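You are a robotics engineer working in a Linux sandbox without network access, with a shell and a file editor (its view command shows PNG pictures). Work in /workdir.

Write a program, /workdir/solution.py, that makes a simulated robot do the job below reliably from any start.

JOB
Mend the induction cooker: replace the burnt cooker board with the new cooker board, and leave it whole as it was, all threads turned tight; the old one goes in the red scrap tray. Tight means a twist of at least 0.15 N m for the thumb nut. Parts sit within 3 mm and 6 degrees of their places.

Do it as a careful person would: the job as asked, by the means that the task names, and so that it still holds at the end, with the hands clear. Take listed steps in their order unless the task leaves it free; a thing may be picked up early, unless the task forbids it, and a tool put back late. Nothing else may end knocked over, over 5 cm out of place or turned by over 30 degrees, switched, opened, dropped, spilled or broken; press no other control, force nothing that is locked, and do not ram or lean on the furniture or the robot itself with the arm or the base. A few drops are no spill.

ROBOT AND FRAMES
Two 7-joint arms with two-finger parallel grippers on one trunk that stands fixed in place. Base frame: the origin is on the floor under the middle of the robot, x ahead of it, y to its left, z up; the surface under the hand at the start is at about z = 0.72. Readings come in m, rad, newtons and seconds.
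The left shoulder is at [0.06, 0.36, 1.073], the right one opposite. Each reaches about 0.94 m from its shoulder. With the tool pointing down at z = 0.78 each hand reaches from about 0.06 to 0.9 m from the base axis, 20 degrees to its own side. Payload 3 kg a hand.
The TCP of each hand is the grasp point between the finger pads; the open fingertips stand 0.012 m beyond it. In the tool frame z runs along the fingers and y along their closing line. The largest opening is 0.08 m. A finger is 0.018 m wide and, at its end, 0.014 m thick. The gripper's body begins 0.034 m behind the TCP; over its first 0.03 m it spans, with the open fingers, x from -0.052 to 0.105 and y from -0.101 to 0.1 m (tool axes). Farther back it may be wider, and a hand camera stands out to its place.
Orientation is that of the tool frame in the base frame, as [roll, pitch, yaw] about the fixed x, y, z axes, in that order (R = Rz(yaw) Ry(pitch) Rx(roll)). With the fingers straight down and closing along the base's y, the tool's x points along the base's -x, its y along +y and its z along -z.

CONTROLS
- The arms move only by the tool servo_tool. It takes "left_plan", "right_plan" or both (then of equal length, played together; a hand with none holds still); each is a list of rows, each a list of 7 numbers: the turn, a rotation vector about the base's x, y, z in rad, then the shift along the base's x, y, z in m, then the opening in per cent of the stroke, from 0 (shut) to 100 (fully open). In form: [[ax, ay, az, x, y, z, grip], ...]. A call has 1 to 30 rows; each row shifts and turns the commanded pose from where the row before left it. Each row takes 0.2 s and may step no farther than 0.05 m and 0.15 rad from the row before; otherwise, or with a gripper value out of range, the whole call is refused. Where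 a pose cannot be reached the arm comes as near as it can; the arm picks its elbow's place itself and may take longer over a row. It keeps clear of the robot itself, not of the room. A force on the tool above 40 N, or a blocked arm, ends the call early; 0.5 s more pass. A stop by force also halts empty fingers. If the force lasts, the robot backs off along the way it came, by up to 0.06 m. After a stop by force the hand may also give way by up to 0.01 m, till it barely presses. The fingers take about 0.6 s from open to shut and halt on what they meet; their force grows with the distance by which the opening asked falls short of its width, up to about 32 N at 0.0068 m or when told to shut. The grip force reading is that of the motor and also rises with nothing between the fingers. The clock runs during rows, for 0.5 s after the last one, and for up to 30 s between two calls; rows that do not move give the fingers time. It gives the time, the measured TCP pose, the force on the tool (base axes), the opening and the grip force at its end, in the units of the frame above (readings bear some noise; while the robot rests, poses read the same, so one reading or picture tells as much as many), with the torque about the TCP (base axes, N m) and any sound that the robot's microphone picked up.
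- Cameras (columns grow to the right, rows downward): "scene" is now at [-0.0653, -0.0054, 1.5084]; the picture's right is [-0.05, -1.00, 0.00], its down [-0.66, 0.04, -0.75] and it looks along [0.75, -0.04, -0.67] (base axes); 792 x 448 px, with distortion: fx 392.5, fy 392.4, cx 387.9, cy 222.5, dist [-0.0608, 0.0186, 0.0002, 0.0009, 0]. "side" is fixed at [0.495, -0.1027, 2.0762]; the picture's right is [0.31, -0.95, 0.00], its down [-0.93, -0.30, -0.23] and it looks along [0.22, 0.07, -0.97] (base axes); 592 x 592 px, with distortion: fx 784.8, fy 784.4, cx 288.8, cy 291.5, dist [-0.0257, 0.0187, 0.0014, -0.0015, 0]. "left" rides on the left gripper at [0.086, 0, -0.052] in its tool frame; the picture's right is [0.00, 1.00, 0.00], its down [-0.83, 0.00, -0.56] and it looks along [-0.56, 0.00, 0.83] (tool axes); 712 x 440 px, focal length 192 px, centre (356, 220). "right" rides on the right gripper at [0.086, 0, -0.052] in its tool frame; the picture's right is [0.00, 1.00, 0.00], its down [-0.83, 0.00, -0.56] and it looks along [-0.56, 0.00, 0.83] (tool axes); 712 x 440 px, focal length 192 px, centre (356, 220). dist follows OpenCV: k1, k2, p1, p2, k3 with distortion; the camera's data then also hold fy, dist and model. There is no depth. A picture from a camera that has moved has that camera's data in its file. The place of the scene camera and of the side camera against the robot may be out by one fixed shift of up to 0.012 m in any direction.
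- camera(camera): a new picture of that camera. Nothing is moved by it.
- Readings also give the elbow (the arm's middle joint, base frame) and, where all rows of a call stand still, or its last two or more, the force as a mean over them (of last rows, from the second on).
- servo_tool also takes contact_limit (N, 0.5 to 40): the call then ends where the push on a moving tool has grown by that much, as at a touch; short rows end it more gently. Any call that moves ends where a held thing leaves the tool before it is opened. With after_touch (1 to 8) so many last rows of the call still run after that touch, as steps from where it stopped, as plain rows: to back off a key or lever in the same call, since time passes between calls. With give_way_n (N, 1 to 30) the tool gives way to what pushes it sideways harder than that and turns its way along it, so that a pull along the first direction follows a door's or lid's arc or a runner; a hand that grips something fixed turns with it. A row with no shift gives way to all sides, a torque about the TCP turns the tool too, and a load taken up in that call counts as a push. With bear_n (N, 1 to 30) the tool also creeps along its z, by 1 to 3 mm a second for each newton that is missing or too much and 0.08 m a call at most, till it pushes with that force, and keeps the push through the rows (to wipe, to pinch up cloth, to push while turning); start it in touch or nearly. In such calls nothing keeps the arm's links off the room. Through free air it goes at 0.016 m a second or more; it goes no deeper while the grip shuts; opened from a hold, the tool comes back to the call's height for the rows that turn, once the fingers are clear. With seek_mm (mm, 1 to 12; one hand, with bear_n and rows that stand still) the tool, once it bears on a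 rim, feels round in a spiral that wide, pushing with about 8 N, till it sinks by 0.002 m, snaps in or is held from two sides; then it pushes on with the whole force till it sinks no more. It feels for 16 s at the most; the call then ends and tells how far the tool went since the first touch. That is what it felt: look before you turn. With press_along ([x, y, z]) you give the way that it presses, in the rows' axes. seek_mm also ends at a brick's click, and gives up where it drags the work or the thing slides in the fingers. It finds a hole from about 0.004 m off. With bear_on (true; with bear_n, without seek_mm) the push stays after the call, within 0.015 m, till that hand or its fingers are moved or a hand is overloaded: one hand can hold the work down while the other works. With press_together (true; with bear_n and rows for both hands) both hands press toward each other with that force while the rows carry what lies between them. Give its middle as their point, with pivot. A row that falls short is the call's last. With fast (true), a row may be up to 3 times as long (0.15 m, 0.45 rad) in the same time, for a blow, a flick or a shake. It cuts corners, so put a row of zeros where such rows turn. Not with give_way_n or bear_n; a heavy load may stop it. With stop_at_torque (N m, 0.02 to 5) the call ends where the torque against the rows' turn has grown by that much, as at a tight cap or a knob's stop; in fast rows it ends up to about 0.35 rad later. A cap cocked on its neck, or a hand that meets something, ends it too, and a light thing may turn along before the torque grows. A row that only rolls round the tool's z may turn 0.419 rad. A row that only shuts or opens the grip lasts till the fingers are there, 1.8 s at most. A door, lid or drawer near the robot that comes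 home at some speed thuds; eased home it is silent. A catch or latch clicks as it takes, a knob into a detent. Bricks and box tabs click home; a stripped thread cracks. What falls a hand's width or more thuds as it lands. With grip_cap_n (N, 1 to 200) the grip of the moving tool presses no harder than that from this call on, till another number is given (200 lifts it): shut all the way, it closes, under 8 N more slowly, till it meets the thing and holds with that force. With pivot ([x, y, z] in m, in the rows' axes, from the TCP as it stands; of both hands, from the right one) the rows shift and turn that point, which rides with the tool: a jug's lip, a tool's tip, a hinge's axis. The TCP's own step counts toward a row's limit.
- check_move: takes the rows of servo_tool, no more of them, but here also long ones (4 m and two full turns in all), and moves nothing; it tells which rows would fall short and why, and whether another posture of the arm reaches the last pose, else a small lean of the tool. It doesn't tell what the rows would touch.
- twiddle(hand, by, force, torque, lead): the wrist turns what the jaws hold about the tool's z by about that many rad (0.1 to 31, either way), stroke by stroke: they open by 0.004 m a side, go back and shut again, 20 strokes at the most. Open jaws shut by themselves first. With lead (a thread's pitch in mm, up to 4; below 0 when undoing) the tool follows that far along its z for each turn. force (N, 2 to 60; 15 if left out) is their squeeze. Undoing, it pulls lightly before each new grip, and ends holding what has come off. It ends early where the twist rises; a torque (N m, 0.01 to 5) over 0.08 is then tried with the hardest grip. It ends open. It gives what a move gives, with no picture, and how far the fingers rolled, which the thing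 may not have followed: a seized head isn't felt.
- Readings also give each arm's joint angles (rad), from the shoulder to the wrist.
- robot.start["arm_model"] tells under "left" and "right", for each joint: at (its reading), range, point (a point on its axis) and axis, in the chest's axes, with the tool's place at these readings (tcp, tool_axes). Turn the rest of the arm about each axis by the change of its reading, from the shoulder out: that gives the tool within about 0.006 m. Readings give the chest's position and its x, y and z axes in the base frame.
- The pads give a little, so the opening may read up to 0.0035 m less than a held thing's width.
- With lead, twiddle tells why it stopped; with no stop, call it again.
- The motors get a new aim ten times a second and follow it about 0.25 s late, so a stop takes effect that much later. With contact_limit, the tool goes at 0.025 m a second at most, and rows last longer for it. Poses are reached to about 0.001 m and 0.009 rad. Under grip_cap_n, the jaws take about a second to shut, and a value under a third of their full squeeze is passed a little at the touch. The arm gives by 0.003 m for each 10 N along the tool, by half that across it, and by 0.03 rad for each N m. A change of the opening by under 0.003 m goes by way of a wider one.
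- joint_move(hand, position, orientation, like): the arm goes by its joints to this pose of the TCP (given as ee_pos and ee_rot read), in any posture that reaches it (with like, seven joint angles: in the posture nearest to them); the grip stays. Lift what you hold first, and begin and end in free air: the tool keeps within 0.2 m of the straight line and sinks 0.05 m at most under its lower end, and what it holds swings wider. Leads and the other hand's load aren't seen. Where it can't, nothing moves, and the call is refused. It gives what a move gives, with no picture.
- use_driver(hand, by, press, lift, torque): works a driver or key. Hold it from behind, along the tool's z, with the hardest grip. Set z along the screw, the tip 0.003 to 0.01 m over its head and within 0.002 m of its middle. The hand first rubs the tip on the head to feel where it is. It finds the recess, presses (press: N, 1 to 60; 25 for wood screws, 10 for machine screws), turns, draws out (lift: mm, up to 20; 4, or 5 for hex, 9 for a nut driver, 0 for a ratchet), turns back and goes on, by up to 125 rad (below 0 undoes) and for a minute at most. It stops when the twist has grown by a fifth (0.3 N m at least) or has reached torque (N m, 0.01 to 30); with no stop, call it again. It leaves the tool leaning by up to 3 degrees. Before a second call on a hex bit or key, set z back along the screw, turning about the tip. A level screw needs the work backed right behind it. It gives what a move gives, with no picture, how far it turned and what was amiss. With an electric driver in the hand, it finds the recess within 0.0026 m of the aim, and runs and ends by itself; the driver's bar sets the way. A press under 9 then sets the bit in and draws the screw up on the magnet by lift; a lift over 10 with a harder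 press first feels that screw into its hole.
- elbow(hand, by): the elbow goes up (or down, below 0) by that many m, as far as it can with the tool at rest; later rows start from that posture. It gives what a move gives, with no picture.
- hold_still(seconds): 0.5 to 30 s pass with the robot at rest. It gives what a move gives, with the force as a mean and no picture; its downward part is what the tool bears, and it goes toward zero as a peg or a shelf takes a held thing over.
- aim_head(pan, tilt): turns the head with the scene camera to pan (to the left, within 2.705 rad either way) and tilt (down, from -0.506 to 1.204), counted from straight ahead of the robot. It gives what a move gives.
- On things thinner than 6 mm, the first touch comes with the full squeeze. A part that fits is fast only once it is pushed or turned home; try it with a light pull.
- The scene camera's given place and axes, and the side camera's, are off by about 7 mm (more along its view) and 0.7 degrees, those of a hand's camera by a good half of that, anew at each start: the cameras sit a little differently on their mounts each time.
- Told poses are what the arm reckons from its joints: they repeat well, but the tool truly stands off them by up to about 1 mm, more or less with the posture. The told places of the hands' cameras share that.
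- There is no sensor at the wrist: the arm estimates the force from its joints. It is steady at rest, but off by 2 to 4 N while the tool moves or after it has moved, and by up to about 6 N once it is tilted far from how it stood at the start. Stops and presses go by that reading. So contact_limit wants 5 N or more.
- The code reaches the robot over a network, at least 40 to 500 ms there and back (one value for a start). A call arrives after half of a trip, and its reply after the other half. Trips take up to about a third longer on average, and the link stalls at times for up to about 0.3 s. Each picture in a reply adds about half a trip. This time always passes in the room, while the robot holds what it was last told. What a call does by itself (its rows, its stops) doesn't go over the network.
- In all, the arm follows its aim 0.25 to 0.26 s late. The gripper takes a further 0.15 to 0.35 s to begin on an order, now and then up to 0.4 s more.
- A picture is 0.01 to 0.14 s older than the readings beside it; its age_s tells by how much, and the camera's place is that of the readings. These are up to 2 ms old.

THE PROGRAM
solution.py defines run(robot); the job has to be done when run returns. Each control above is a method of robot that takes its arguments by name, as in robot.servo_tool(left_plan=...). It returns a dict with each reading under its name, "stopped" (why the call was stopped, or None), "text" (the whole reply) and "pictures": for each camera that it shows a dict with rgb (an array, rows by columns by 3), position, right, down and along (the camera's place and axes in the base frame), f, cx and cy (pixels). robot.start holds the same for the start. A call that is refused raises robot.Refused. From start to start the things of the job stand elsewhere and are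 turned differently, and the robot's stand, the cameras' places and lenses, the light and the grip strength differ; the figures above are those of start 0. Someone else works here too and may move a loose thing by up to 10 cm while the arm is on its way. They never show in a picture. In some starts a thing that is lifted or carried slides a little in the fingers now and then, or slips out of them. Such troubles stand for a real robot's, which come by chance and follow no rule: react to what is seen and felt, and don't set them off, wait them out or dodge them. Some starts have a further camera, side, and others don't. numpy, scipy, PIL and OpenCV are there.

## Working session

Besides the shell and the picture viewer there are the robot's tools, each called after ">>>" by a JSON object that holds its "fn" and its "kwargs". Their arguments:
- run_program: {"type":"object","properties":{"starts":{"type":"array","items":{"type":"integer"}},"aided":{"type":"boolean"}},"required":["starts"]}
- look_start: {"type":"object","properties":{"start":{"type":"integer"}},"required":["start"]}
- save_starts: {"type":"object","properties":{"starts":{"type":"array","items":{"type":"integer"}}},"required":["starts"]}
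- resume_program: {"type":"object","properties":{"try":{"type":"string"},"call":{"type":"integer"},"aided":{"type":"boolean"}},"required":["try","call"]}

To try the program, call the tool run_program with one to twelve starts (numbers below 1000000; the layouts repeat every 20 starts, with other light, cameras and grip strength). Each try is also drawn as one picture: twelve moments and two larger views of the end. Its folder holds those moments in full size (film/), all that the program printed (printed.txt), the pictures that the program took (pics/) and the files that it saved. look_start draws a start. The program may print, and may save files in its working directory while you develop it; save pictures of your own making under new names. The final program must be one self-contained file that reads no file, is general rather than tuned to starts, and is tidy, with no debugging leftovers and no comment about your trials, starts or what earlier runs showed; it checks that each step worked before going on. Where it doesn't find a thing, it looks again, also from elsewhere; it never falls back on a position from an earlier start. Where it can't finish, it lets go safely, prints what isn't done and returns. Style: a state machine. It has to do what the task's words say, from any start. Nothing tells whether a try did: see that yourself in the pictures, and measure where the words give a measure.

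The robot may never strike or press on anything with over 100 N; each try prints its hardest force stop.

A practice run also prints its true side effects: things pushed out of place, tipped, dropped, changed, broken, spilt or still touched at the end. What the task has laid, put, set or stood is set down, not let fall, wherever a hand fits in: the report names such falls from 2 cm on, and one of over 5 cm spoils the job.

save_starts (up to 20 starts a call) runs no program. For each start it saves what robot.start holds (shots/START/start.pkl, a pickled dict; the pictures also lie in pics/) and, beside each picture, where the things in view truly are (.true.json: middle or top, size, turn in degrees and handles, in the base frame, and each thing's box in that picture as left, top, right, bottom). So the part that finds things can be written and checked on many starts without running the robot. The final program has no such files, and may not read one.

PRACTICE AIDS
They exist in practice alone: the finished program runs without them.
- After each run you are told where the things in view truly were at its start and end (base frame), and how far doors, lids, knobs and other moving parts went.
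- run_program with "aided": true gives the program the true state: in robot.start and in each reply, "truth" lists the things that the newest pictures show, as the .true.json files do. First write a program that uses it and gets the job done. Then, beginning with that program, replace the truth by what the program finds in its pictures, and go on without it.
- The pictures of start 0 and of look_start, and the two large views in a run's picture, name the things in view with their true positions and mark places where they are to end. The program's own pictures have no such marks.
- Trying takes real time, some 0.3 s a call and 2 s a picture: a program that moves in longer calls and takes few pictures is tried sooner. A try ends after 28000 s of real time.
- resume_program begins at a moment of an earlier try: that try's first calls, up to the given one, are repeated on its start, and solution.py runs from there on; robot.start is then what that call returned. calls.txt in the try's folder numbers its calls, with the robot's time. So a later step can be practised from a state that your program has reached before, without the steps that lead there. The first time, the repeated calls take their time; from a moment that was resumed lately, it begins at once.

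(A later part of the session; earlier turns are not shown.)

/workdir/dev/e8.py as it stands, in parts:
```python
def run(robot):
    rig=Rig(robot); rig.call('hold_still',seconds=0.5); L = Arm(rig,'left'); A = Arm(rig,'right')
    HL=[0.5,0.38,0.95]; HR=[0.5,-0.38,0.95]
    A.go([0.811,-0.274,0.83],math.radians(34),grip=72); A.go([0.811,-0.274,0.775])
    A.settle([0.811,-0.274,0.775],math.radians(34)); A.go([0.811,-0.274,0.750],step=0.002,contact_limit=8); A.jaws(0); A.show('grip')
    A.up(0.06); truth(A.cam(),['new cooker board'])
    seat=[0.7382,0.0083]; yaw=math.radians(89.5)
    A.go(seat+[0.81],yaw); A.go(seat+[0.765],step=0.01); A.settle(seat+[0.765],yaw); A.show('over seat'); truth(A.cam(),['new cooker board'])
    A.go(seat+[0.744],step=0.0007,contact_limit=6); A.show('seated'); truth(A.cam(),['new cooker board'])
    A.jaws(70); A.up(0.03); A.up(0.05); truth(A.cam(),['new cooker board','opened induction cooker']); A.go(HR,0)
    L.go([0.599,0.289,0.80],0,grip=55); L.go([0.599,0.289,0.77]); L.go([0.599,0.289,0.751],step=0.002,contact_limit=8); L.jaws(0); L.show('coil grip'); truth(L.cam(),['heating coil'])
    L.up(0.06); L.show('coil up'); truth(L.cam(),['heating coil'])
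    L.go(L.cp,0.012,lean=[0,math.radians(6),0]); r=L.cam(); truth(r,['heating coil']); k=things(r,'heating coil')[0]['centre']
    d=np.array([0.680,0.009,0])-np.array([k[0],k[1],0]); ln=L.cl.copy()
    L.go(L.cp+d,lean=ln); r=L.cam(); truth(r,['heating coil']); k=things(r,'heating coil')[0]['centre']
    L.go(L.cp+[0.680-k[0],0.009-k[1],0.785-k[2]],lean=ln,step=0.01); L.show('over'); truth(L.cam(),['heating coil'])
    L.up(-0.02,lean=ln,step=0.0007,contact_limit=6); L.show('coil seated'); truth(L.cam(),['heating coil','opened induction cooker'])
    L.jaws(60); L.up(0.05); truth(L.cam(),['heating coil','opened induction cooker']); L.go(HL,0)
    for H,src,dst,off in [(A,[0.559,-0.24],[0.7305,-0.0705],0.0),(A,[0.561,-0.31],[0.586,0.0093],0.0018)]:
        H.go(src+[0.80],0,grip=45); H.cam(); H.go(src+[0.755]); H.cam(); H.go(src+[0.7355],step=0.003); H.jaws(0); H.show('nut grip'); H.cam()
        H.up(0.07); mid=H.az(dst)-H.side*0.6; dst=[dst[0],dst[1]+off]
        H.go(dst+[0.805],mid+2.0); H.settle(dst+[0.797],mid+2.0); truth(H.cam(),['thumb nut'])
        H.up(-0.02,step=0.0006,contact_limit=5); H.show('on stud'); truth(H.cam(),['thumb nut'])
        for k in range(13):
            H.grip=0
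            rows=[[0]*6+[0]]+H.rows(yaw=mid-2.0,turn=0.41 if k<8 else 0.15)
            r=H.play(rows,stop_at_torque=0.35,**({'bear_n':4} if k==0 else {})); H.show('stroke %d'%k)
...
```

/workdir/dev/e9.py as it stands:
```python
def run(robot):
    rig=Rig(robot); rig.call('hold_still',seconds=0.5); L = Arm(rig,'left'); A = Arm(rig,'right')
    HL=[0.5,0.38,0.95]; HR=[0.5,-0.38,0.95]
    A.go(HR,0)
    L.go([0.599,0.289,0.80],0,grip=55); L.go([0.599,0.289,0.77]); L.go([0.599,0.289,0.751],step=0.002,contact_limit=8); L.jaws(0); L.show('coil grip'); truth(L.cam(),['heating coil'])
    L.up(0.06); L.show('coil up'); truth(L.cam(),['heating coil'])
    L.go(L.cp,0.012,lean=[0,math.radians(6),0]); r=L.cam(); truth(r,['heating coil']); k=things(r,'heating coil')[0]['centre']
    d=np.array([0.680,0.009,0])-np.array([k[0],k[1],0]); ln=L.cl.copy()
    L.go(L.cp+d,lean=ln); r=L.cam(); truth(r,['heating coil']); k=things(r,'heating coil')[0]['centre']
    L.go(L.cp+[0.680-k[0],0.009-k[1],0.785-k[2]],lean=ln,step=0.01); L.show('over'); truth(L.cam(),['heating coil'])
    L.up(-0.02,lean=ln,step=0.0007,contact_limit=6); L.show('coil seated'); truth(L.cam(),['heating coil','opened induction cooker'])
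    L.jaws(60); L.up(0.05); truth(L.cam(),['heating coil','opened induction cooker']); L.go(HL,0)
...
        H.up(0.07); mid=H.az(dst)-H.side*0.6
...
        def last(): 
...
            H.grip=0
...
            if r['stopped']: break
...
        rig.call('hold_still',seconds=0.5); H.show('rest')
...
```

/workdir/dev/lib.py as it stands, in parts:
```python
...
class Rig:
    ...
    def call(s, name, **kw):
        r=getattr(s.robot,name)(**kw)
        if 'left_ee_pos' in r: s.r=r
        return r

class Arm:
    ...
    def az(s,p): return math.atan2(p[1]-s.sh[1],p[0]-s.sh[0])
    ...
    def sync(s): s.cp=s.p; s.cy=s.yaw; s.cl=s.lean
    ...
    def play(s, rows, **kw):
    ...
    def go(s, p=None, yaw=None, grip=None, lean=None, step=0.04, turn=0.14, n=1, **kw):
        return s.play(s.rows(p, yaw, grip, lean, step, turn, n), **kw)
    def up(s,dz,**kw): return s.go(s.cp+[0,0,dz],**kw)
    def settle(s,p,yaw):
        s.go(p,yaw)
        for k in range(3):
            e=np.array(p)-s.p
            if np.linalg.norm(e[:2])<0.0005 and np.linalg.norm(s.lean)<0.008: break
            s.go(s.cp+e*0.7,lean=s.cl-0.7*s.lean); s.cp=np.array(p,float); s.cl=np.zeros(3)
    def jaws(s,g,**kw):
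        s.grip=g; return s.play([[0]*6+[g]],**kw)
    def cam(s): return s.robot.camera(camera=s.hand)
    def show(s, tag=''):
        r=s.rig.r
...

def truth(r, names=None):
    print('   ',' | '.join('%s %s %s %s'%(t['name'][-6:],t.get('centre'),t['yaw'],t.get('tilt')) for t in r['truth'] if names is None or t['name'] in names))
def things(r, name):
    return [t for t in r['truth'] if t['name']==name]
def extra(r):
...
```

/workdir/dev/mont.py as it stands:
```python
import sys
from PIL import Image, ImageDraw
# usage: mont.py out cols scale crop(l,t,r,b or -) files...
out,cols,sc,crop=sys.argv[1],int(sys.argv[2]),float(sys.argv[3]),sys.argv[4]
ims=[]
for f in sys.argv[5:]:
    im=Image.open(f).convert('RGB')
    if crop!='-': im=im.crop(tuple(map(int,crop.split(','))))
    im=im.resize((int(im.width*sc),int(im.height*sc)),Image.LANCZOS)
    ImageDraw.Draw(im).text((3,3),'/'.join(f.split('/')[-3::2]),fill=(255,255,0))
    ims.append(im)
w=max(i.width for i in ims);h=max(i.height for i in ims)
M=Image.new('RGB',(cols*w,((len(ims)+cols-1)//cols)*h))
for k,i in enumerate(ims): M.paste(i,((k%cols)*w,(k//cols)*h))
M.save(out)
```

```bash
cd /workdir; python3 - <<'EOF'
s=open('dev/e8.py').read()
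a=s.index("    A.go([0.811,-0.274,0.83]"); b=s.index("    L.go([0.599,0.289,0.80]")
s=s[:a]+"    A.go(HR,0)\n"+s[b:]
a=s.index("    for H,src,dst,off in")
s=s[:a]+'''    for H,src,dst,mode in [(A,[0.559,-0.24],[0.7302,-0.0702],'own'),(A,[0.561,-0.31],[0.586,0.0093],'tw')]:
        H.sync(); H.go(src+[0.80],0,grip=45); H.go(src+[0.736],step=0.02); H.jaws(0)
        H.up(0.07); mid=H.az(dst)-H.side*0.6
        H.go(dst+[0.805],mid+2.0); H.settle(dst+[0.793],mid+2.0)
        H.up(-0.012,step=0.0006,contact_limit=5); H.show('on stud'); z0=H.p[2]
        def last(): 
            t=min(things(H.cam(),'thumb nut'),key=lambda t:abs(t['centre'][0]-dst[0])+abs(t['centre'][1]-dst[1])); return '%s %s'%(t['centre'],t['yaw'])
        for k in range(13 if mode=='own' else 8):
            H.grip=0
            rows=[[0]*6+[0]]+H.rows(H.cp-[0,0,0.0006],yaw=mid-2.0,turn=0.41 if k<8 else 0.15)
            r=H.play(rows,stop_at_torque=0.3); H.show('stroke %d %s'%(k,last() if k<1 or k>6 else ''))
            if r['stopped']: break
            H.sync(); H.play(H.rows(grip=36)+H.rows(dst+[max(0.7815,z0-0.00064*(k+1))],yaw=mid+2.0,turn=0.41)); H.sync()
        if mode=='tw':
            r=rig.call('twiddle',hand=H.hand,by=14,force=20,torque=0.3,lead=0.3); print(extra(r)); H.show('tw '+last()); H.sync()
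            H.jaws(40); H.go(dst+[0.7815],mid+1); H.jaws(0)
        rig.call('hold_still',seconds=0.5); H.show('rest')
        for d in [-0.04]*5+[-0.3]+[0.04]*6:
            H.go(yaw=H.cy+d,turn=0.02); H.show('turn %.2f %s'%(d,last()))
        H.jaws(40); H.show('open'); H.up(0.03); truth(H.cam(),['opened induction cooker']); H.go(yaw=0)
'''
open('dev/e9.py','w').write(s)
EOF
cat dev/lib.py dev/e9.py > solution.py; python3 -c "import ast;ast.parse(open('/workdir/solution.py').read())"
```

```text
(no output)
```

>>> {"fn": "resume_program", "kwargs": {"try": "007_start0", "call": 211, "aided": true}}

```text
start 0: the program ran to its end; ended at 712 s after 140 calls; force stops 0; side effects: ic base was pushed out of place; picture: runs/010_start0/film.png
truly, at the start (base frame, m): new cooker board middle [0.811, -0.274, 0.744], turned -146.0 degrees; heating coil middle [0.757, 0.01, 0.769], turned -90.0 degrees; thumb nut middle [0.808, -0.069, 0.772], turned -90.0 degrees; thumb nut middle [0.808, 0.089, 0.772], turned -90.0 degrees; thumb nut middle [0.663, 0.01, 0.772], turned -90.0 degrees; burnt cooker board middle [0.815, 0.01, 0.744], turned -90.0 degrees; scrap top [0.836, 0.288, 0.724], turned -92.0 degrees; spare board pad middle [0.838, -0.24, 0.725], turned -125.0 degrees; opened induction cooker middle [0.745, 0.01, 0.745], turned -90.0 degrees; red scrap tray middle [0.836, 0.288, 0.731], turned -92.0 degrees
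truly, at the end (base frame, m): new cooker board middle [0.811, -0.274, 0.744], turned -146.0 degrees; heating coil middle [0.678, 0.011, 0.769], turned -91.0 degrees; thumb nut middle [0.727, -0.07, 0.772], turned 2.0 degrees; thumb nut middle [0.646, 0.286, 0.727], turned -6.0 degrees; thumb nut middle [0.584, 0.012, 0.772], turned -140.0 degrees; burnt cooker board middle [0.831, 0.288, 0.738], turned -91.0 degrees; scrap top [0.836, 0.288, 0.724], turned -92.0 degrees; opened induction cooker middle [0.666, 0.011, 0.745], turned -91.0 degrees; spare board pad middle [0.838, -0.24, 0.725], turned -125.0 degrees; red scrap tray middle [0.836, 0.288, 0.731], turned -92.0 degrees
794 [-0.002  0.009] F [-6.1 -2.4  1.9] T [ 0.09 -0.01 -0.02] w 0.0215 ff 32.0
['fingers rolled: 13.998', 'strokes: 5']
tw [0.583, 0.011, 0.772] -134.0 right t 676.5 p [0.5829 0.0103 0.7819] yaw -1.372 [0.007 0.007] F [-0.4  0.9  0.9] T [-0.18  0.01 -0.02] w 0.0348 ff 0.1
rest right t 686.5 p [0.5846 0.0094 0.7819] yaw 2.208 [-0.003 -0.001] F [-3.5 -2.3  2. ] T [-0.2   0.16 -0.11] w 0.0213 ff 31.5
turn -0.04 [0.583, 0.011, 0.772] -134.0 right t 687.6 p [0.5848 0.009  0.7819] yaw 2.173 [-0.     0.004] F [-4.4 -3.6  2.6] T [-0.22  0.14  0.2 ] w 0.021 ff 31.5
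turn -0.04 [0.583, 0.011, 0.772] -134.0 right t 689.0 p [0.5846 0.0086 0.7819] yaw 2.133 [-0.002  0.007] F [-6.1 -4.2  0.8] T [ 0.01 -0.17  0.05] w 0.021 ff 31.9
turn -0.04 [0.583, 0.011, 0.772] -134.0 right t 690.4 p [0.5844 0.0086 0.7819] yaw 2.091 [ 0.    -0.001] F [-6.9 -4.8  3.3] T [-0.05 -0.11  0.02] w 0.0208 ff 32.0
turn -0.04 [0.584, 0.012, 0.772] -135.0 right t 691.8 p [0.5853 0.0096 0.7818] yaw 2.057 [-0.004  0.004] F [-5.9 -3.8  1.4] T [ 0.05 -0.21  0.09] w 0.0208 ff 32.3
turn -0.04 [0.584, 0.012, 0.772] -135.0 right t 693.2 p [0.5851 0.0096 0.7818] yaw 2.020 [0.004 0.004] F [-2.8 -0.6  0.6] T [-0.07 -0.14  0.28] w 0.0208 ff 32.0
turn -0.30 [0.584, 0.012, 0.772] -140.0 right t 697.3 p [0.5839 0.0102 0.7817] yaw 1.713 [0.003 0.006] F [-2.6  0.4  0.7] T [-0.1  -0.2   0.17] w 0.0215 ff 31.9
turn 0.04 [0.584, 0.012, 0.772] -140.0 right t 698.7 p [0.5839 0.0105 0.7818] yaw 1.744 [0.001 0.002] F [-4.7 -1.1  2.4] T [-0.15  0.18  0.04] w 0.0213 ff 31.9
turn 0.04 [0.584, 0.012, 0.772] -140.0 right t 700.0 p [0.5839 0.0107 0.7818] yaw 1.784 [0.003 0.002] F [-3.2  2.8  0.1] T [-0.11  0.03 -0.02] w 0.0213 ff 32.4
turn 0.04 [0.584, 0.012, 0.772] -140.0 right t 701.4 p [0.584  0.0105 0.7818] yaw 1.824 [0.003 0.002] F [-4.4  0.1  0. ] T [-0.01  0.11 -0.05] w 0.021 ff 31.7
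turn 0.04 [0.584, 0.012, 0.772] -140.0 right t 702.7 p [0.5841 0.0105 0.7818] yaw 1.875 [0.003 0.001] F [-4.1  1.6 -0.4] T [ 0.11 -0.17  0.09] w 0.021 ff 32.2
turn 0.04 [0.584, 0.012, 0.772] -140.0 right t 704.1 p [0.5842 0.011  0.7818] yaw 1.908 [0.004 0.003] F [-6.5 -3.1  0.3] T [ 0.15 -0.14  0.01] w 0.0208 ff 32.1
turn 0.04 [0.584, 0.012, 0.772] -140.0 right t 705.5 p [0.5844 0.0108 0.7818] yaw 1.945 [-0.002  0.005] F [-3.5  0.4  1.1] T [-0.01  0.19 -0.09] w 0.0208 ff 32.4
open right t 707.0 p [0.5855 0.0104 0.7819] yaw 1.948 [-0.002  0.005] F [-0.4 -0.5  0.4] T [-0.04  0.09  0.01] w 0.0318 ff 0.0
    cooker [0.666, 0.011, 0.745] -91.0 0
```

```bash
cd /workdir; sed 's/right t //; s/ w 0.*//' runs/010_start0/printed.txt | cut -c1-170 | sed -n '13,52p'
```

```text
STOPPED stopped in row 15 (right hand): the force on the tool changed by as much as was asked
on stud 465.4 p [ 0.7306 -0.0706  0.7864] yaw 3.007 [ 0.    -0.002] F [-1.1 -1.   1.6] T [-0.12  0.1  -0.04]
stroke 0 [0.73, -0.071, 0.777] 162.0 468.7 p [ 0.7303 -0.0706  0.7858] yaw -0.987 [-0.003 -0.003] F [-0.8 -1.  -0.4] T [-0.04  0.02  0.  ]
stroke 1  475.0 p [ 0.7302 -0.0709  0.7844] yaw -1.004 [-0.006  0.   ] F [-1.   0.6  0.4] T [-0.08  0.01 -0.04]
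stroke 2  481.3 p [ 0.7305 -0.0708  0.7849] yaw -1.002 [-0.004 -0.003] F [ 0.5 -3.3  2.5] T [-0.1  -0.08 -0.03]
stroke 3  487.7 p [ 0.7311 -0.0703  0.7842] yaw -1.011 [-0.006 -0.004] F [ 0.8 -3.2  2.7] T [-0.12  0.25  0.03]
stroke 4  494.4 p [ 0.73   -0.0722  0.7824] yaw -0.999 [-0.009 -0.005] F [-0.1 -5.9  1.5] T [-0.2   0.19 -0.08]
stroke 5  501.0 p [ 0.7301 -0.069   0.7825] yaw -1.000 [-0.009  0.006] F [ 0.3 -4.9 -0.7] T [-0.03  0.14  0.1 ]
stroke 6  507.6 p [ 0.7304 -0.0694  0.782 ] yaw -1.008 [-0.002 -0.006] F [ 0.2 -3.7  2.1] T [-0.16  0.17  0.06]
stroke 7 [0.73, -0.069, 0.773] 39.0 514.2 p [ 0.7301 -0.0702  0.781 ] yaw -1.009 [-0.004  0.002] F [ 0.6 -2.4  1. ] T [-0.13  0.17  0.05]
stroke 8 [0.729, -0.07, 0.772] -167.0 525.2 p [ 0.7296 -0.07    0.7794] yaw -1.001 [-0.006  0.003] F [-0.8 -2.8 -0.5] T [-0.07  0.08 -0.04]
STOPPED stopped in row 26 (right hand): the torque grew by the amount asked
stroke 9 [0.73, -0.069, 0.772] 6.0 536.5 p [ 0.73   -0.0697  0.7821] yaw -0.527 [-0.006  0.   ] F [-0.5  0.1  0.8] T [-0.11  0.2  -0.18]
rest 537.9 p [ 0.73   -0.0697  0.7821] yaw -0.522 [-0.006  0.   ] F [-0.1  1.5  0.4] T [-0.02 -0.01  0.08]
turn -0.04 [0.73, -0.069, 0.772] 6.0 539.2 p [ 0.73   -0.0697  0.7821] yaw -0.554 [ 0.001 -0.   ] F [-1.  -0.9  1.8] T [-0.17  0.23  0.28]
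turn -0.04 [0.73, -0.069, 0.772] 5.0 540.6 p [ 0.7299 -0.0698  0.7821] yaw -0.590 [ 0. -0.] F [-0.7 -1.7  1. ] T [0.04 0.11 0.42]
turn -0.04 [0.729, -0.069, 0.772] 3.0 542.1 p [ 0.7298 -0.0699  0.7821] yaw -0.631 [ 0. -0.] F [-1.  -1.3  1.5] T [-0.02 -0.01  0.36]
turn -0.04 [0.729, -0.069, 0.772] 2.0 543.4 p [ 0.7299 -0.0701  0.7821] yaw -0.673 [0.    0.003] F [-1.8 -1.8  0.5] T [ 0.15 -0.07  0.36]
turn -0.04 [0.729, -0.069, 0.772] 2.0 544.8 p [ 0.7298 -0.0701  0.7821] yaw -0.716 [0.001 0.002] F [-0.5  0.7  0.1] T [ 0.05 -0.05  0.29]
turn -0.30 [0.729, -0.069, 0.772] 1.0 548.8 p [ 0.7298 -0.0706  0.782 ] yaw -1.020 [-0.003  0.005] F [-5.9 -3.8  1.8] T [-0.13 -0.16  0.14]
turn 0.04 [0.73, -0.069, 0.772] 1.0 550.1 p [ 0.73   -0.0701  0.782 ] yaw -0.994 [-0.004  0.001] F [-1.8 -2.6  0.1] T [-0.05 -0.23  0.01]
turn 0.04 [0.73, -0.069, 0.772] 2.0 551.5 p [ 0.7299 -0.0699  0.7819] yaw -0.948 [ 0. -0.] F [-0.4 -0.3 -0.3] T [-0.12  0.15 -0.05]
turn 0.04 [0.73, -0.069, 0.772] 2.0 552.9 p [ 0.73   -0.07    0.7819] yaw -0.906 [ 0. -0.] F [0.7 0.  0. ] T [-0.1   0.08 -0.1 ]
turn 0.04 [0.73, -0.069, 0.772] 2.0 554.3 p [ 0.7299 -0.0698  0.7819] yaw -0.869 [ 0. -0.] F [-1.1 -0.5 -0.2] T [-0.07  0.06 -0.12]
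turn 0.04 [0.73, -0.069, 0.772] 3.0 555.6 p [ 0.7299 -0.0698  0.7819] yaw -0.824 [0.002 0.001] F [-3.9 -1.8  0.9] T [-0.12  0.03 -0.1 ]
turn 0.04 [0.73, -0.069, 0.772] 3.0 557.0 p [ 0.73   -0.0698  0.7818] yaw -0.787 [-0.001  0.001] F [-3.7 -1.7  0.9] T [-0.14  0.07 -0.13]
open 560.1 p [ 0.7299 -0.0698  0.7818] yaw -0.784 [ 0. -0.] F [ 0.  -0.4  0.1] T [-0.07  0.1  -0.02]
    cooker [0.667, 0.01, 0.745] -90.0 0
STOPPED stopped in row 11 (right hand): the force on the tool changed by as much as was asked
on stud 579.3 p [0.5854 0.0095 0.787 ] yaw 3.208 [-0.    -0.002] F [ 1.4  1.3 -1.1] T [-0.2   0.16  0.09]
stroke 0 [0.586, 0.01, 0.777] 26.0 582.2 p [0.5846 0.0112 0.7866] yaw -0.786 [0.003 0.   ] F [-6.  -0.1 -2. ] T [ 0.1  -0.03  0.  ]
stroke 1  589.0 p [0.5854 0.0085 0.7857] yaw -0.798 [-0.002  0.006] F [-6.5  0.  -0.5] T [ 0.   -0.08  0.07]
stroke 2  595.7 p [0.586  0.0104 0.7846] yaw -0.796 [0.003 0.   ] F [-4.   0.8 -0.3] T [0.2  0.05 0.03]
stroke 3  602.3 p [0.5869 0.0082 0.7845] yaw -0.797 [-0.004  0.001] F [-5.   1.4  1.7] T [-0.2   0.04  0.07]
stroke 4  608.8 p [0.5876 0.0079 0.783 ] yaw -0.798 [ 0. -0.] F [-2.5  1.6  1.4] T [-0.23 -0.05  0.08]
stroke 5  615.4 p [0.5876 0.0071 0.7834] yaw -0.808 [-0.002 -0.003] F [ 3.6 -5.  -0.1] T [-0.14 -0.1   0.02]
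stroke 6  622.0 p [0.5847 0.0082 0.7824] yaw -0.795 [ 0.002 -0.006] F [ 3.4 -3.8 -0.6] T [0.12 0.16 0.02]
stroke 7 [0.583, 0.012, 0.773] -130.0 628.6 p [0.5826 0.0125 0.7811] yaw -0.794 [-0.002  0.009] F [-6.1 -2.4  1.9] T [ 0.09 -0.01 -0.02]
['fingers rolled: 13.998', 'strokes: 5']
tw [0.583, 0.011, 0.772] -134.0 676.5 p [0.5829 0.0103 0.7819] yaw -1.372 [0.007 0.007] F [-0.4  0.9  0.9] T [-0.18  0.01 -0.02]
```

```bash
cd /workdir; python3 dev/mont.py dev/a.png 4 6 225,255,300,345 shots/0/pics/000_left.png shots/0/pics/000_right.png shots/3/pics/000_left.png shots/5/pics/000_right.png shots/8/pics/000_left.png shots/11/pics/000_right.png runs/002_start0/pics/017_right.png  shots/13/pics/000_left.png
```

```text
(no output)
```

View /workdir/dev/a.png

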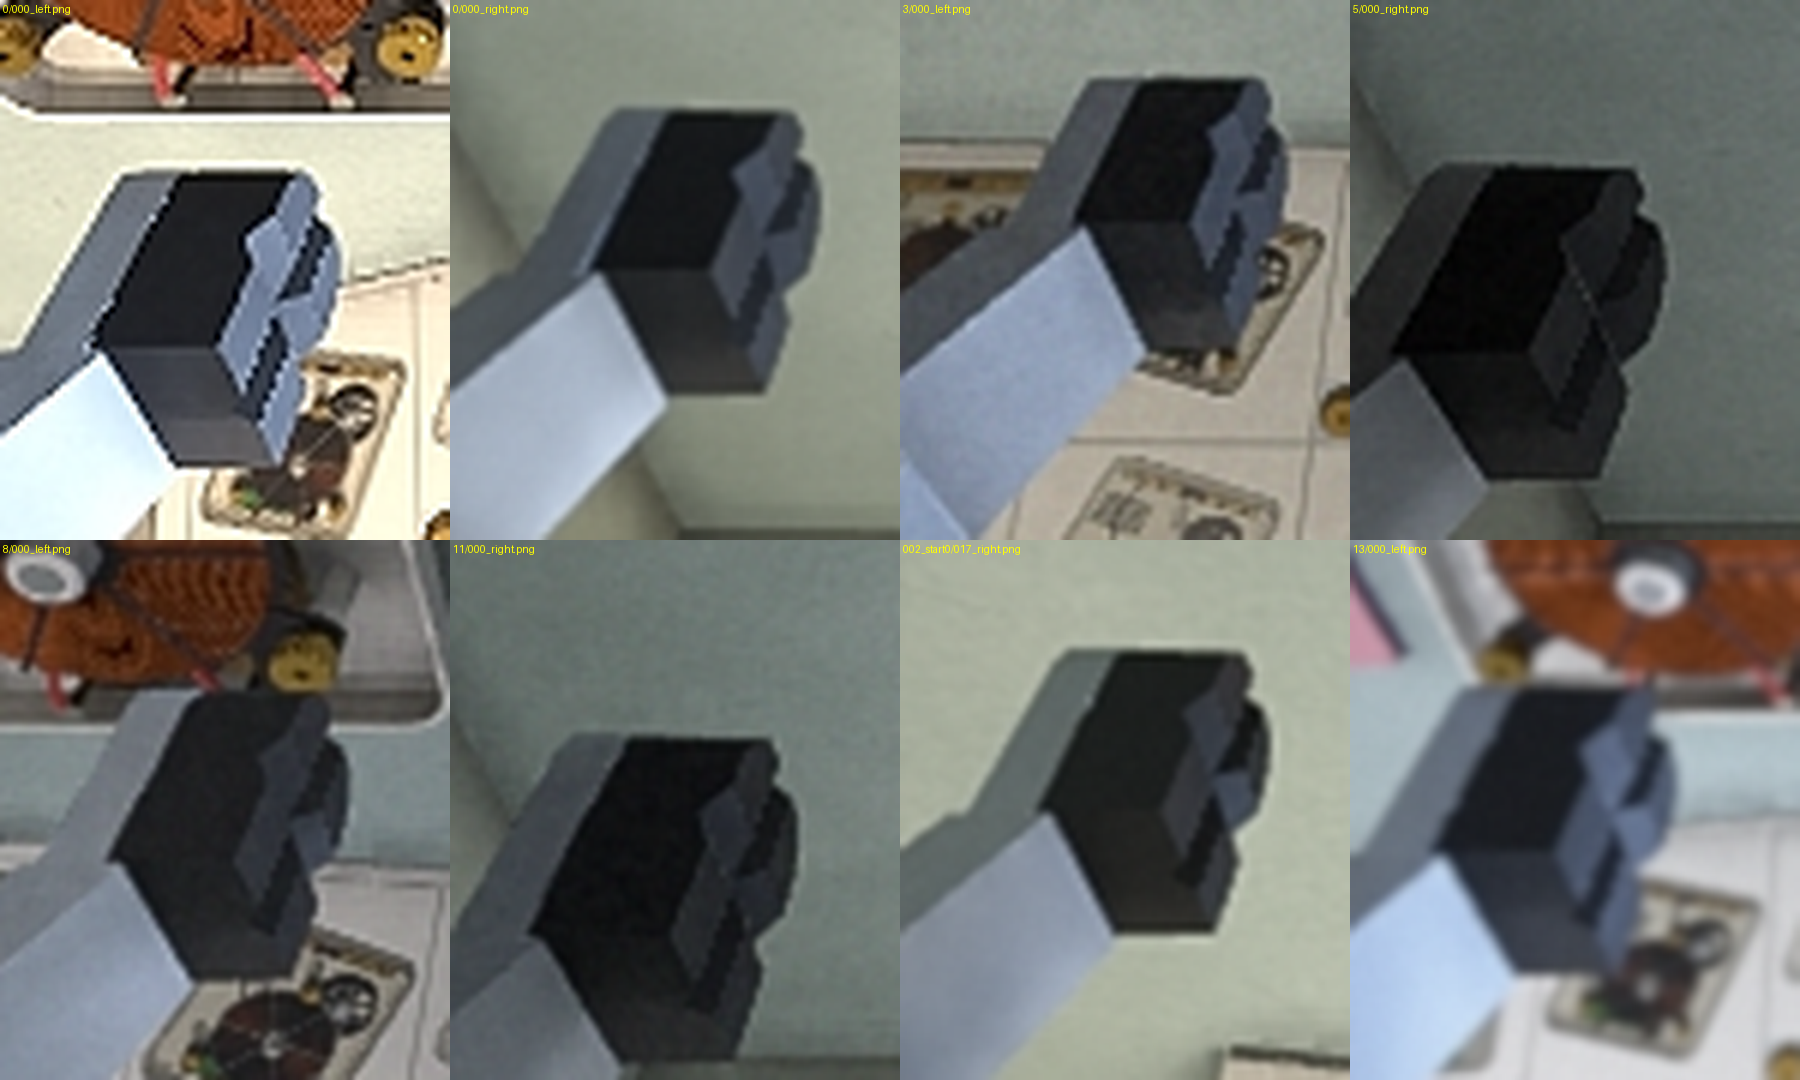

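```bash
cd /workdir; ls; ls dev runs; cat dev/lib.py; cat dev/cam.py; cat dev/mont.py
```

```text
dev
pics
runs
shots
solution.py
start0
dev:
a.png
b.png
cam.py
e1.py
e2.py
e3.py
e4.py
e5.py
e6.py
e7.py
e8.py
e9.py
kin.py
lib.py
m_scene0.png
m_scene1.png
mont.py

runs:
002_start0
003_start0
004_start0
005_start0
006_start1
006_start12
006_start18
006_start7
007_start0
008_start0
009_start0
010_start0
import math
import numpy as np
import cv2
from scipy.spatial.transform import Rotation as Rot

DOWN = np.diag([-1.0, 1.0, -1.0])
def rot(v): return Rot.from_rotvec(np.asarray(v,float)).as_matrix()
def rotvec(R): return Rot.from_matrix(R).as_rotvec()
def rz(a): return rot([0, 0, a])
def wrap(a): return (a+math.pi)%(2*math.pi)-math.pi
def tool(yaw, lean=(0,0,0)): return rot(lean)@rz(yaw)@DOWN

class Rig:
    def __init__(s, robot):
        s.robot=robot; s.r=robot.start
    def call(s, name, **kw):
        r=getattr(s.robot,name)(**kw)
        if 'left_ee_pos' in r: s.r=r
        return r

class Arm:
    def __init__(s, rig, hand):
        s.rig=rig; s.robot = rig.robot; s.hand = hand; s.grip = 100*min(1,rig.r[hand+'_gripper_width']/0.08)
        s.side=1 if hand=='left' else -1; s.sh=np.array([0.06,0.36*s.side,1.073])
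    def get(s,k): return np.array(s.rig.r[s.hand+'_'+k])
    p=property(lambda s:s.get('ee_pos')); F=property(lambda s:s.get('force')); T=property(lambda s:s.get('ft_torque'))
    w=property(lambda s:float(s.get('gripper_width'))); q=property(lambda s:s.get('joint angles'))
    R=property(lambda s:Rot.from_euler('xyz', s.get('ee_rot')).as_matrix())
    @property
    def lean(s):
        a=np.cross([0,0,-1],s.R[:,2]); n=np.linalg.norm(a)
        return a*(math.asin(min(n,1))/n if n>1e-9 else 1)
    def az(s,p): return math.atan2(p[1]-s.sh[1],p[0]-s.sh[0])
    @property
    def yaw(s):
        M=rot(-s.lean)@s.R@DOWN; y=math.atan2(M[1,0],M[0,0]); g=s.az(s.p)+s.side*s.q[6]
        return g+wrap(y-g)
    def sync(s): s.cp=s.p; s.cy=s.yaw; s.cl=s.lean
    def rows(s, p=None, yaw=None, grip=None, lean=None, step=0.04, turn=0.14, n=1):
        if not hasattr(s,'cp'): s.sync()
        p = s.cp if p is None else np.array(p,float); y0=s.cy; yaw = y0 if yaw is None else yaw; l0=s.cl; lean=np.zeros(3) if lean is None else np.array(lean,float)
        if grip is not None: s.grip = grip
        d = p - s.cp
        n = max(n, math.ceil(np.linalg.norm(d)/step-1e-6), math.ceil((abs(yaw-y0)+np.linalg.norm(lean-l0))/turn-1e-6))
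        Rs=[tool(y0+(yaw-y0)*k/n,l0+(lean-l0)*k/n) for k in range(n+1)]
        s.cp,s.cy,s.cl=p,yaw,lean
        return [list(rotvec(Rs[k+1]@Rs[k].T))+list(d/n)+[s.grip] for k in range(n)]
    def play(s, rows, **kw):
        for i in range(0, len(rows), 30):
            r = s.rig.call('servo_tool',**{s.hand+'_plan': [[float(x) for x in q] for q in rows[i:i+30]]}, **kw)
            if r['stopped']:
                print('STOPPED', r['stopped'].split(';')[0][:200]); s.sync()
                if 'blocked' in r['stopped']: raise SystemExit
                break
        if 'bear_n' in kw: s.sync()
        e=[l for l in extra(r)]
        if e and not r['stopped']: print('   note',e)
        return r
    def go(s, p=None, yaw=None, grip=None, lean=None, step=0.04, turn=0.14, n=1, **kw):
        return s.play(s.rows(p, yaw, grip, lean, step, turn, n), **kw)
    def up(s,dz,**kw): return s.go(s.cp+[0,0,dz],**kw)
    def settle(s,p,yaw):
        s.go(p,yaw)
        for k in range(3):
            e=np.array(p)-s.p
            if np.linalg.norm(e[:2])<0.0005 and np.linalg.norm(s.lean)<0.008: break
            s.go(s.cp+e*0.7,lean=s.cl-0.7*s.lean); s.cp=np.array(p,float); s.cl=np.zeros(3)
    def jaws(s,g,**kw):
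        s.grip=g; return s.play([[0]*6+[g]],**kw)
    def cam(s): return s.robot.camera(camera=s.hand)
    def show(s, tag=''):
        r=s.rig.r
        print(tag, s.hand, 't', r['t'], 'p', s.p.round(4), 'yaw %.3f'%s.yaw, s.lean[:2].round(3), 'F', s.F, 'T', s.T, 'w', s.w, 'ff', r[s.hand+'_finger_force'])

def truth(r, names=None):
    print('   ',' | '.join('%s %s %s %s'%(t['name'][-6:],t.get('centre'),t['yaw'],t.get('tilt')) for t in r['truth'] if names is None or t['name'] in names))
def things(r, name):
    return [t for t in r['truth'] if t['name']==name]
def extra(r):
    return [l for l in r['text'].split('\n') if not l.startswith(('left','right','chest','head','t:'))]
import json, numpy as np, cv2
from PIL import Image
def load(path):
    d=json.load(open(path.replace('.png','.json')))
    for k in ('position','right','down','along'): d[k]=np.array(d[k])
    d['rgb']=np.array(Image.open(path).convert('RGB'))
    return d
def proj(c,P):
    P=np.asarray(P,float)-c['position']
    z=P@c['along']; x=P@c['right']/z; y=P@c['down']/z
    if 'dist' in c:
        k1,k2,p1,p2,k3=c['dist']; r2=x*x+y*y; s=1+k1*r2+k2*r2*r2+k3*r2**3
        x,y=x*s+2*p1*x*y+p2*(r2+2*x*x), y*s+p1*(r2+2*y*y)+2*p2*x*y
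    return np.stack([c['cx']+c['f']*x,c['cy']+c.get('fy',c['f'])*y],-1)
def ray(c,u,v):
    return c['along']+c['right']*(u-c['cx'])/c['f']+c['down']*(v-c['cy'])/c['f']
def onplane(c,u,v,z):
    d=ray(c,u,v); return c['position']+d*(z-c['position'][2])/d[2]
def tri(obs):
    A=np.zeros((3,3));b=np.zeros(3)
    for c,u,v in obs:
        d=ray(c,u,v);d/=np.linalg.norm(d);M=np.eye(3)-np.outer(d,d);A+=M;b+=M@c['position']
    return np.linalg.solve(A,b)
def ortho(c,x0,y0,z,half,res,grid=0.01):
    """top view: up=+x, left=+y"""
    n=int(2*half/res); g=(np.arange(n)-(n-1)/2)*res
    X=x0-g[:,None]+0*g[None,:]; Y=y0-g[None,:]+0*g[:,None]
    uv=proj(c,np.stack([X,Y,0*X+z],-1)).astype(np.float32)
    im=cv2.remap(c['rgb'],uv[...,0],uv[...,1],cv2.INTER_CUBIC)
    if grid:
        for k in range(int(np.ceil((x0-half)/grid)),int((x0+half)/grid)+1):
            r=int(round((x0-k*grid)/res+(n-1)/2)); cv2.line(im,(0,r),(12,r),(0,255,255),1); cv2.putText(im,'%.0f'%(k*grid*1000),(14,r+4),0,0.35,(0,255,255),1)
            for j in range(int(np.ceil((y0-half)/grid)),int(np.floor((y0+half)/grid))+1):
                q=int(round((y0-j*grid)/res+(n-1)/2)); cv2.circle(im,(q,r),1,(0,255,255),-1)
        for j in range(int(np.ceil((y0-half)/grid)),int(np.floor((y0+half)/grid))+1):
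            q=int(round((y0-j*grid)/res+(n-1)/2)); cv2.putText(im,'%.0f'%(j*grid*1000),(q-10,n-4),0,0.35,(0,255,255),1)
    return im
def ortho2(c,p0,yaw,z,hx,hy,res,grid=0.01,Rm=None):
    """object view: right=+X obj, up=+Y obj"""
    nx=int(2*hx/res); ny=int(2*hy/res)
    gx=(np.arange(nx)-(nx-1)/2)*res; gy=-(np.arange(ny)-(ny-1)/2)*res
    X,Y=np.meshgrid(gx,gy); cs,sn=np.cos(yaw),np.sin(yaw)
    P=np.stack([p0[0]+cs*X-sn*Y,p0[1]+sn*X+cs*Y,0*X+z],-1)
    uv=proj(c,P).astype(np.float32)
    im=cv2.remap(c['rgb'],uv[...,0],uv[...,1],cv2.INTER_CUBIC)
    if grid:
        for i in range(-int(hx/grid),int(hx/grid)+1):
            q=int(round(i*grid/res+(nx-1)/2)); cv2.putText(im,'%d'%round(i*grid*1000),(q-10,ny-4),0,0.35,(0,255,255),1)
            for j in range(-int(hy/grid),int(hy/grid)+1):
                r=int(round(-j*grid/res+(ny-1)/2)); cv2.circle(im,(q,r),1,(0,255,255),-1)
                if i==0: cv2.putText(im,'%d'%round(j*grid*1000),(2,r+4),0,0.35,(0,255,255),1)
    return im
def save(ims,path,cols=2):
    h=max(i.shape[0] for i in ims); w=max(i.shape[1] for i in ims)
    M=np.zeros((h*((len(ims)+cols-1)//cols),w*cols,3),np.uint8)
    for k,i in enumerate(ims): M[(k//cols)*h:(k//cols)*h+i.shape[0],(k%cols)*w:(k%cols)*w+i.shape[1]]=i
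    Image.fromarray(M).save(path)
import sys
from PIL import Image, ImageDraw
# usage: mont.py out cols scale crop(l,t,r,b or -) files...
out,cols,sc,crop=sys.argv[1],int(sys.argv[2]),float(sys.argv[3]),sys.argv[4]
ims=[]
for f in sys.argv[5:]:
    im=Image.open(f).convert('RGB')
    if crop!='-': im=im.crop(tuple(map(int,crop.split(','))))
    im=im.resize((int(im.width*sc),int(im.height*sc)),Image.LANCZOS)
    ImageDraw.Draw(im).text((3,3),'/'.join(f.split('/')[-3::2]),fill=(255,255,0))
    ims.append(im)
w=max(i.width for i in ims);h=max(i.height for i in ims)
M=Image.new('RGB',(cols*w,((len(ims)+cols-1)//cols)*h))
for k,i in enumerate(ims): M.paste(i,((k%cols)*w,(k//cols)*h))
M.save(out)
```

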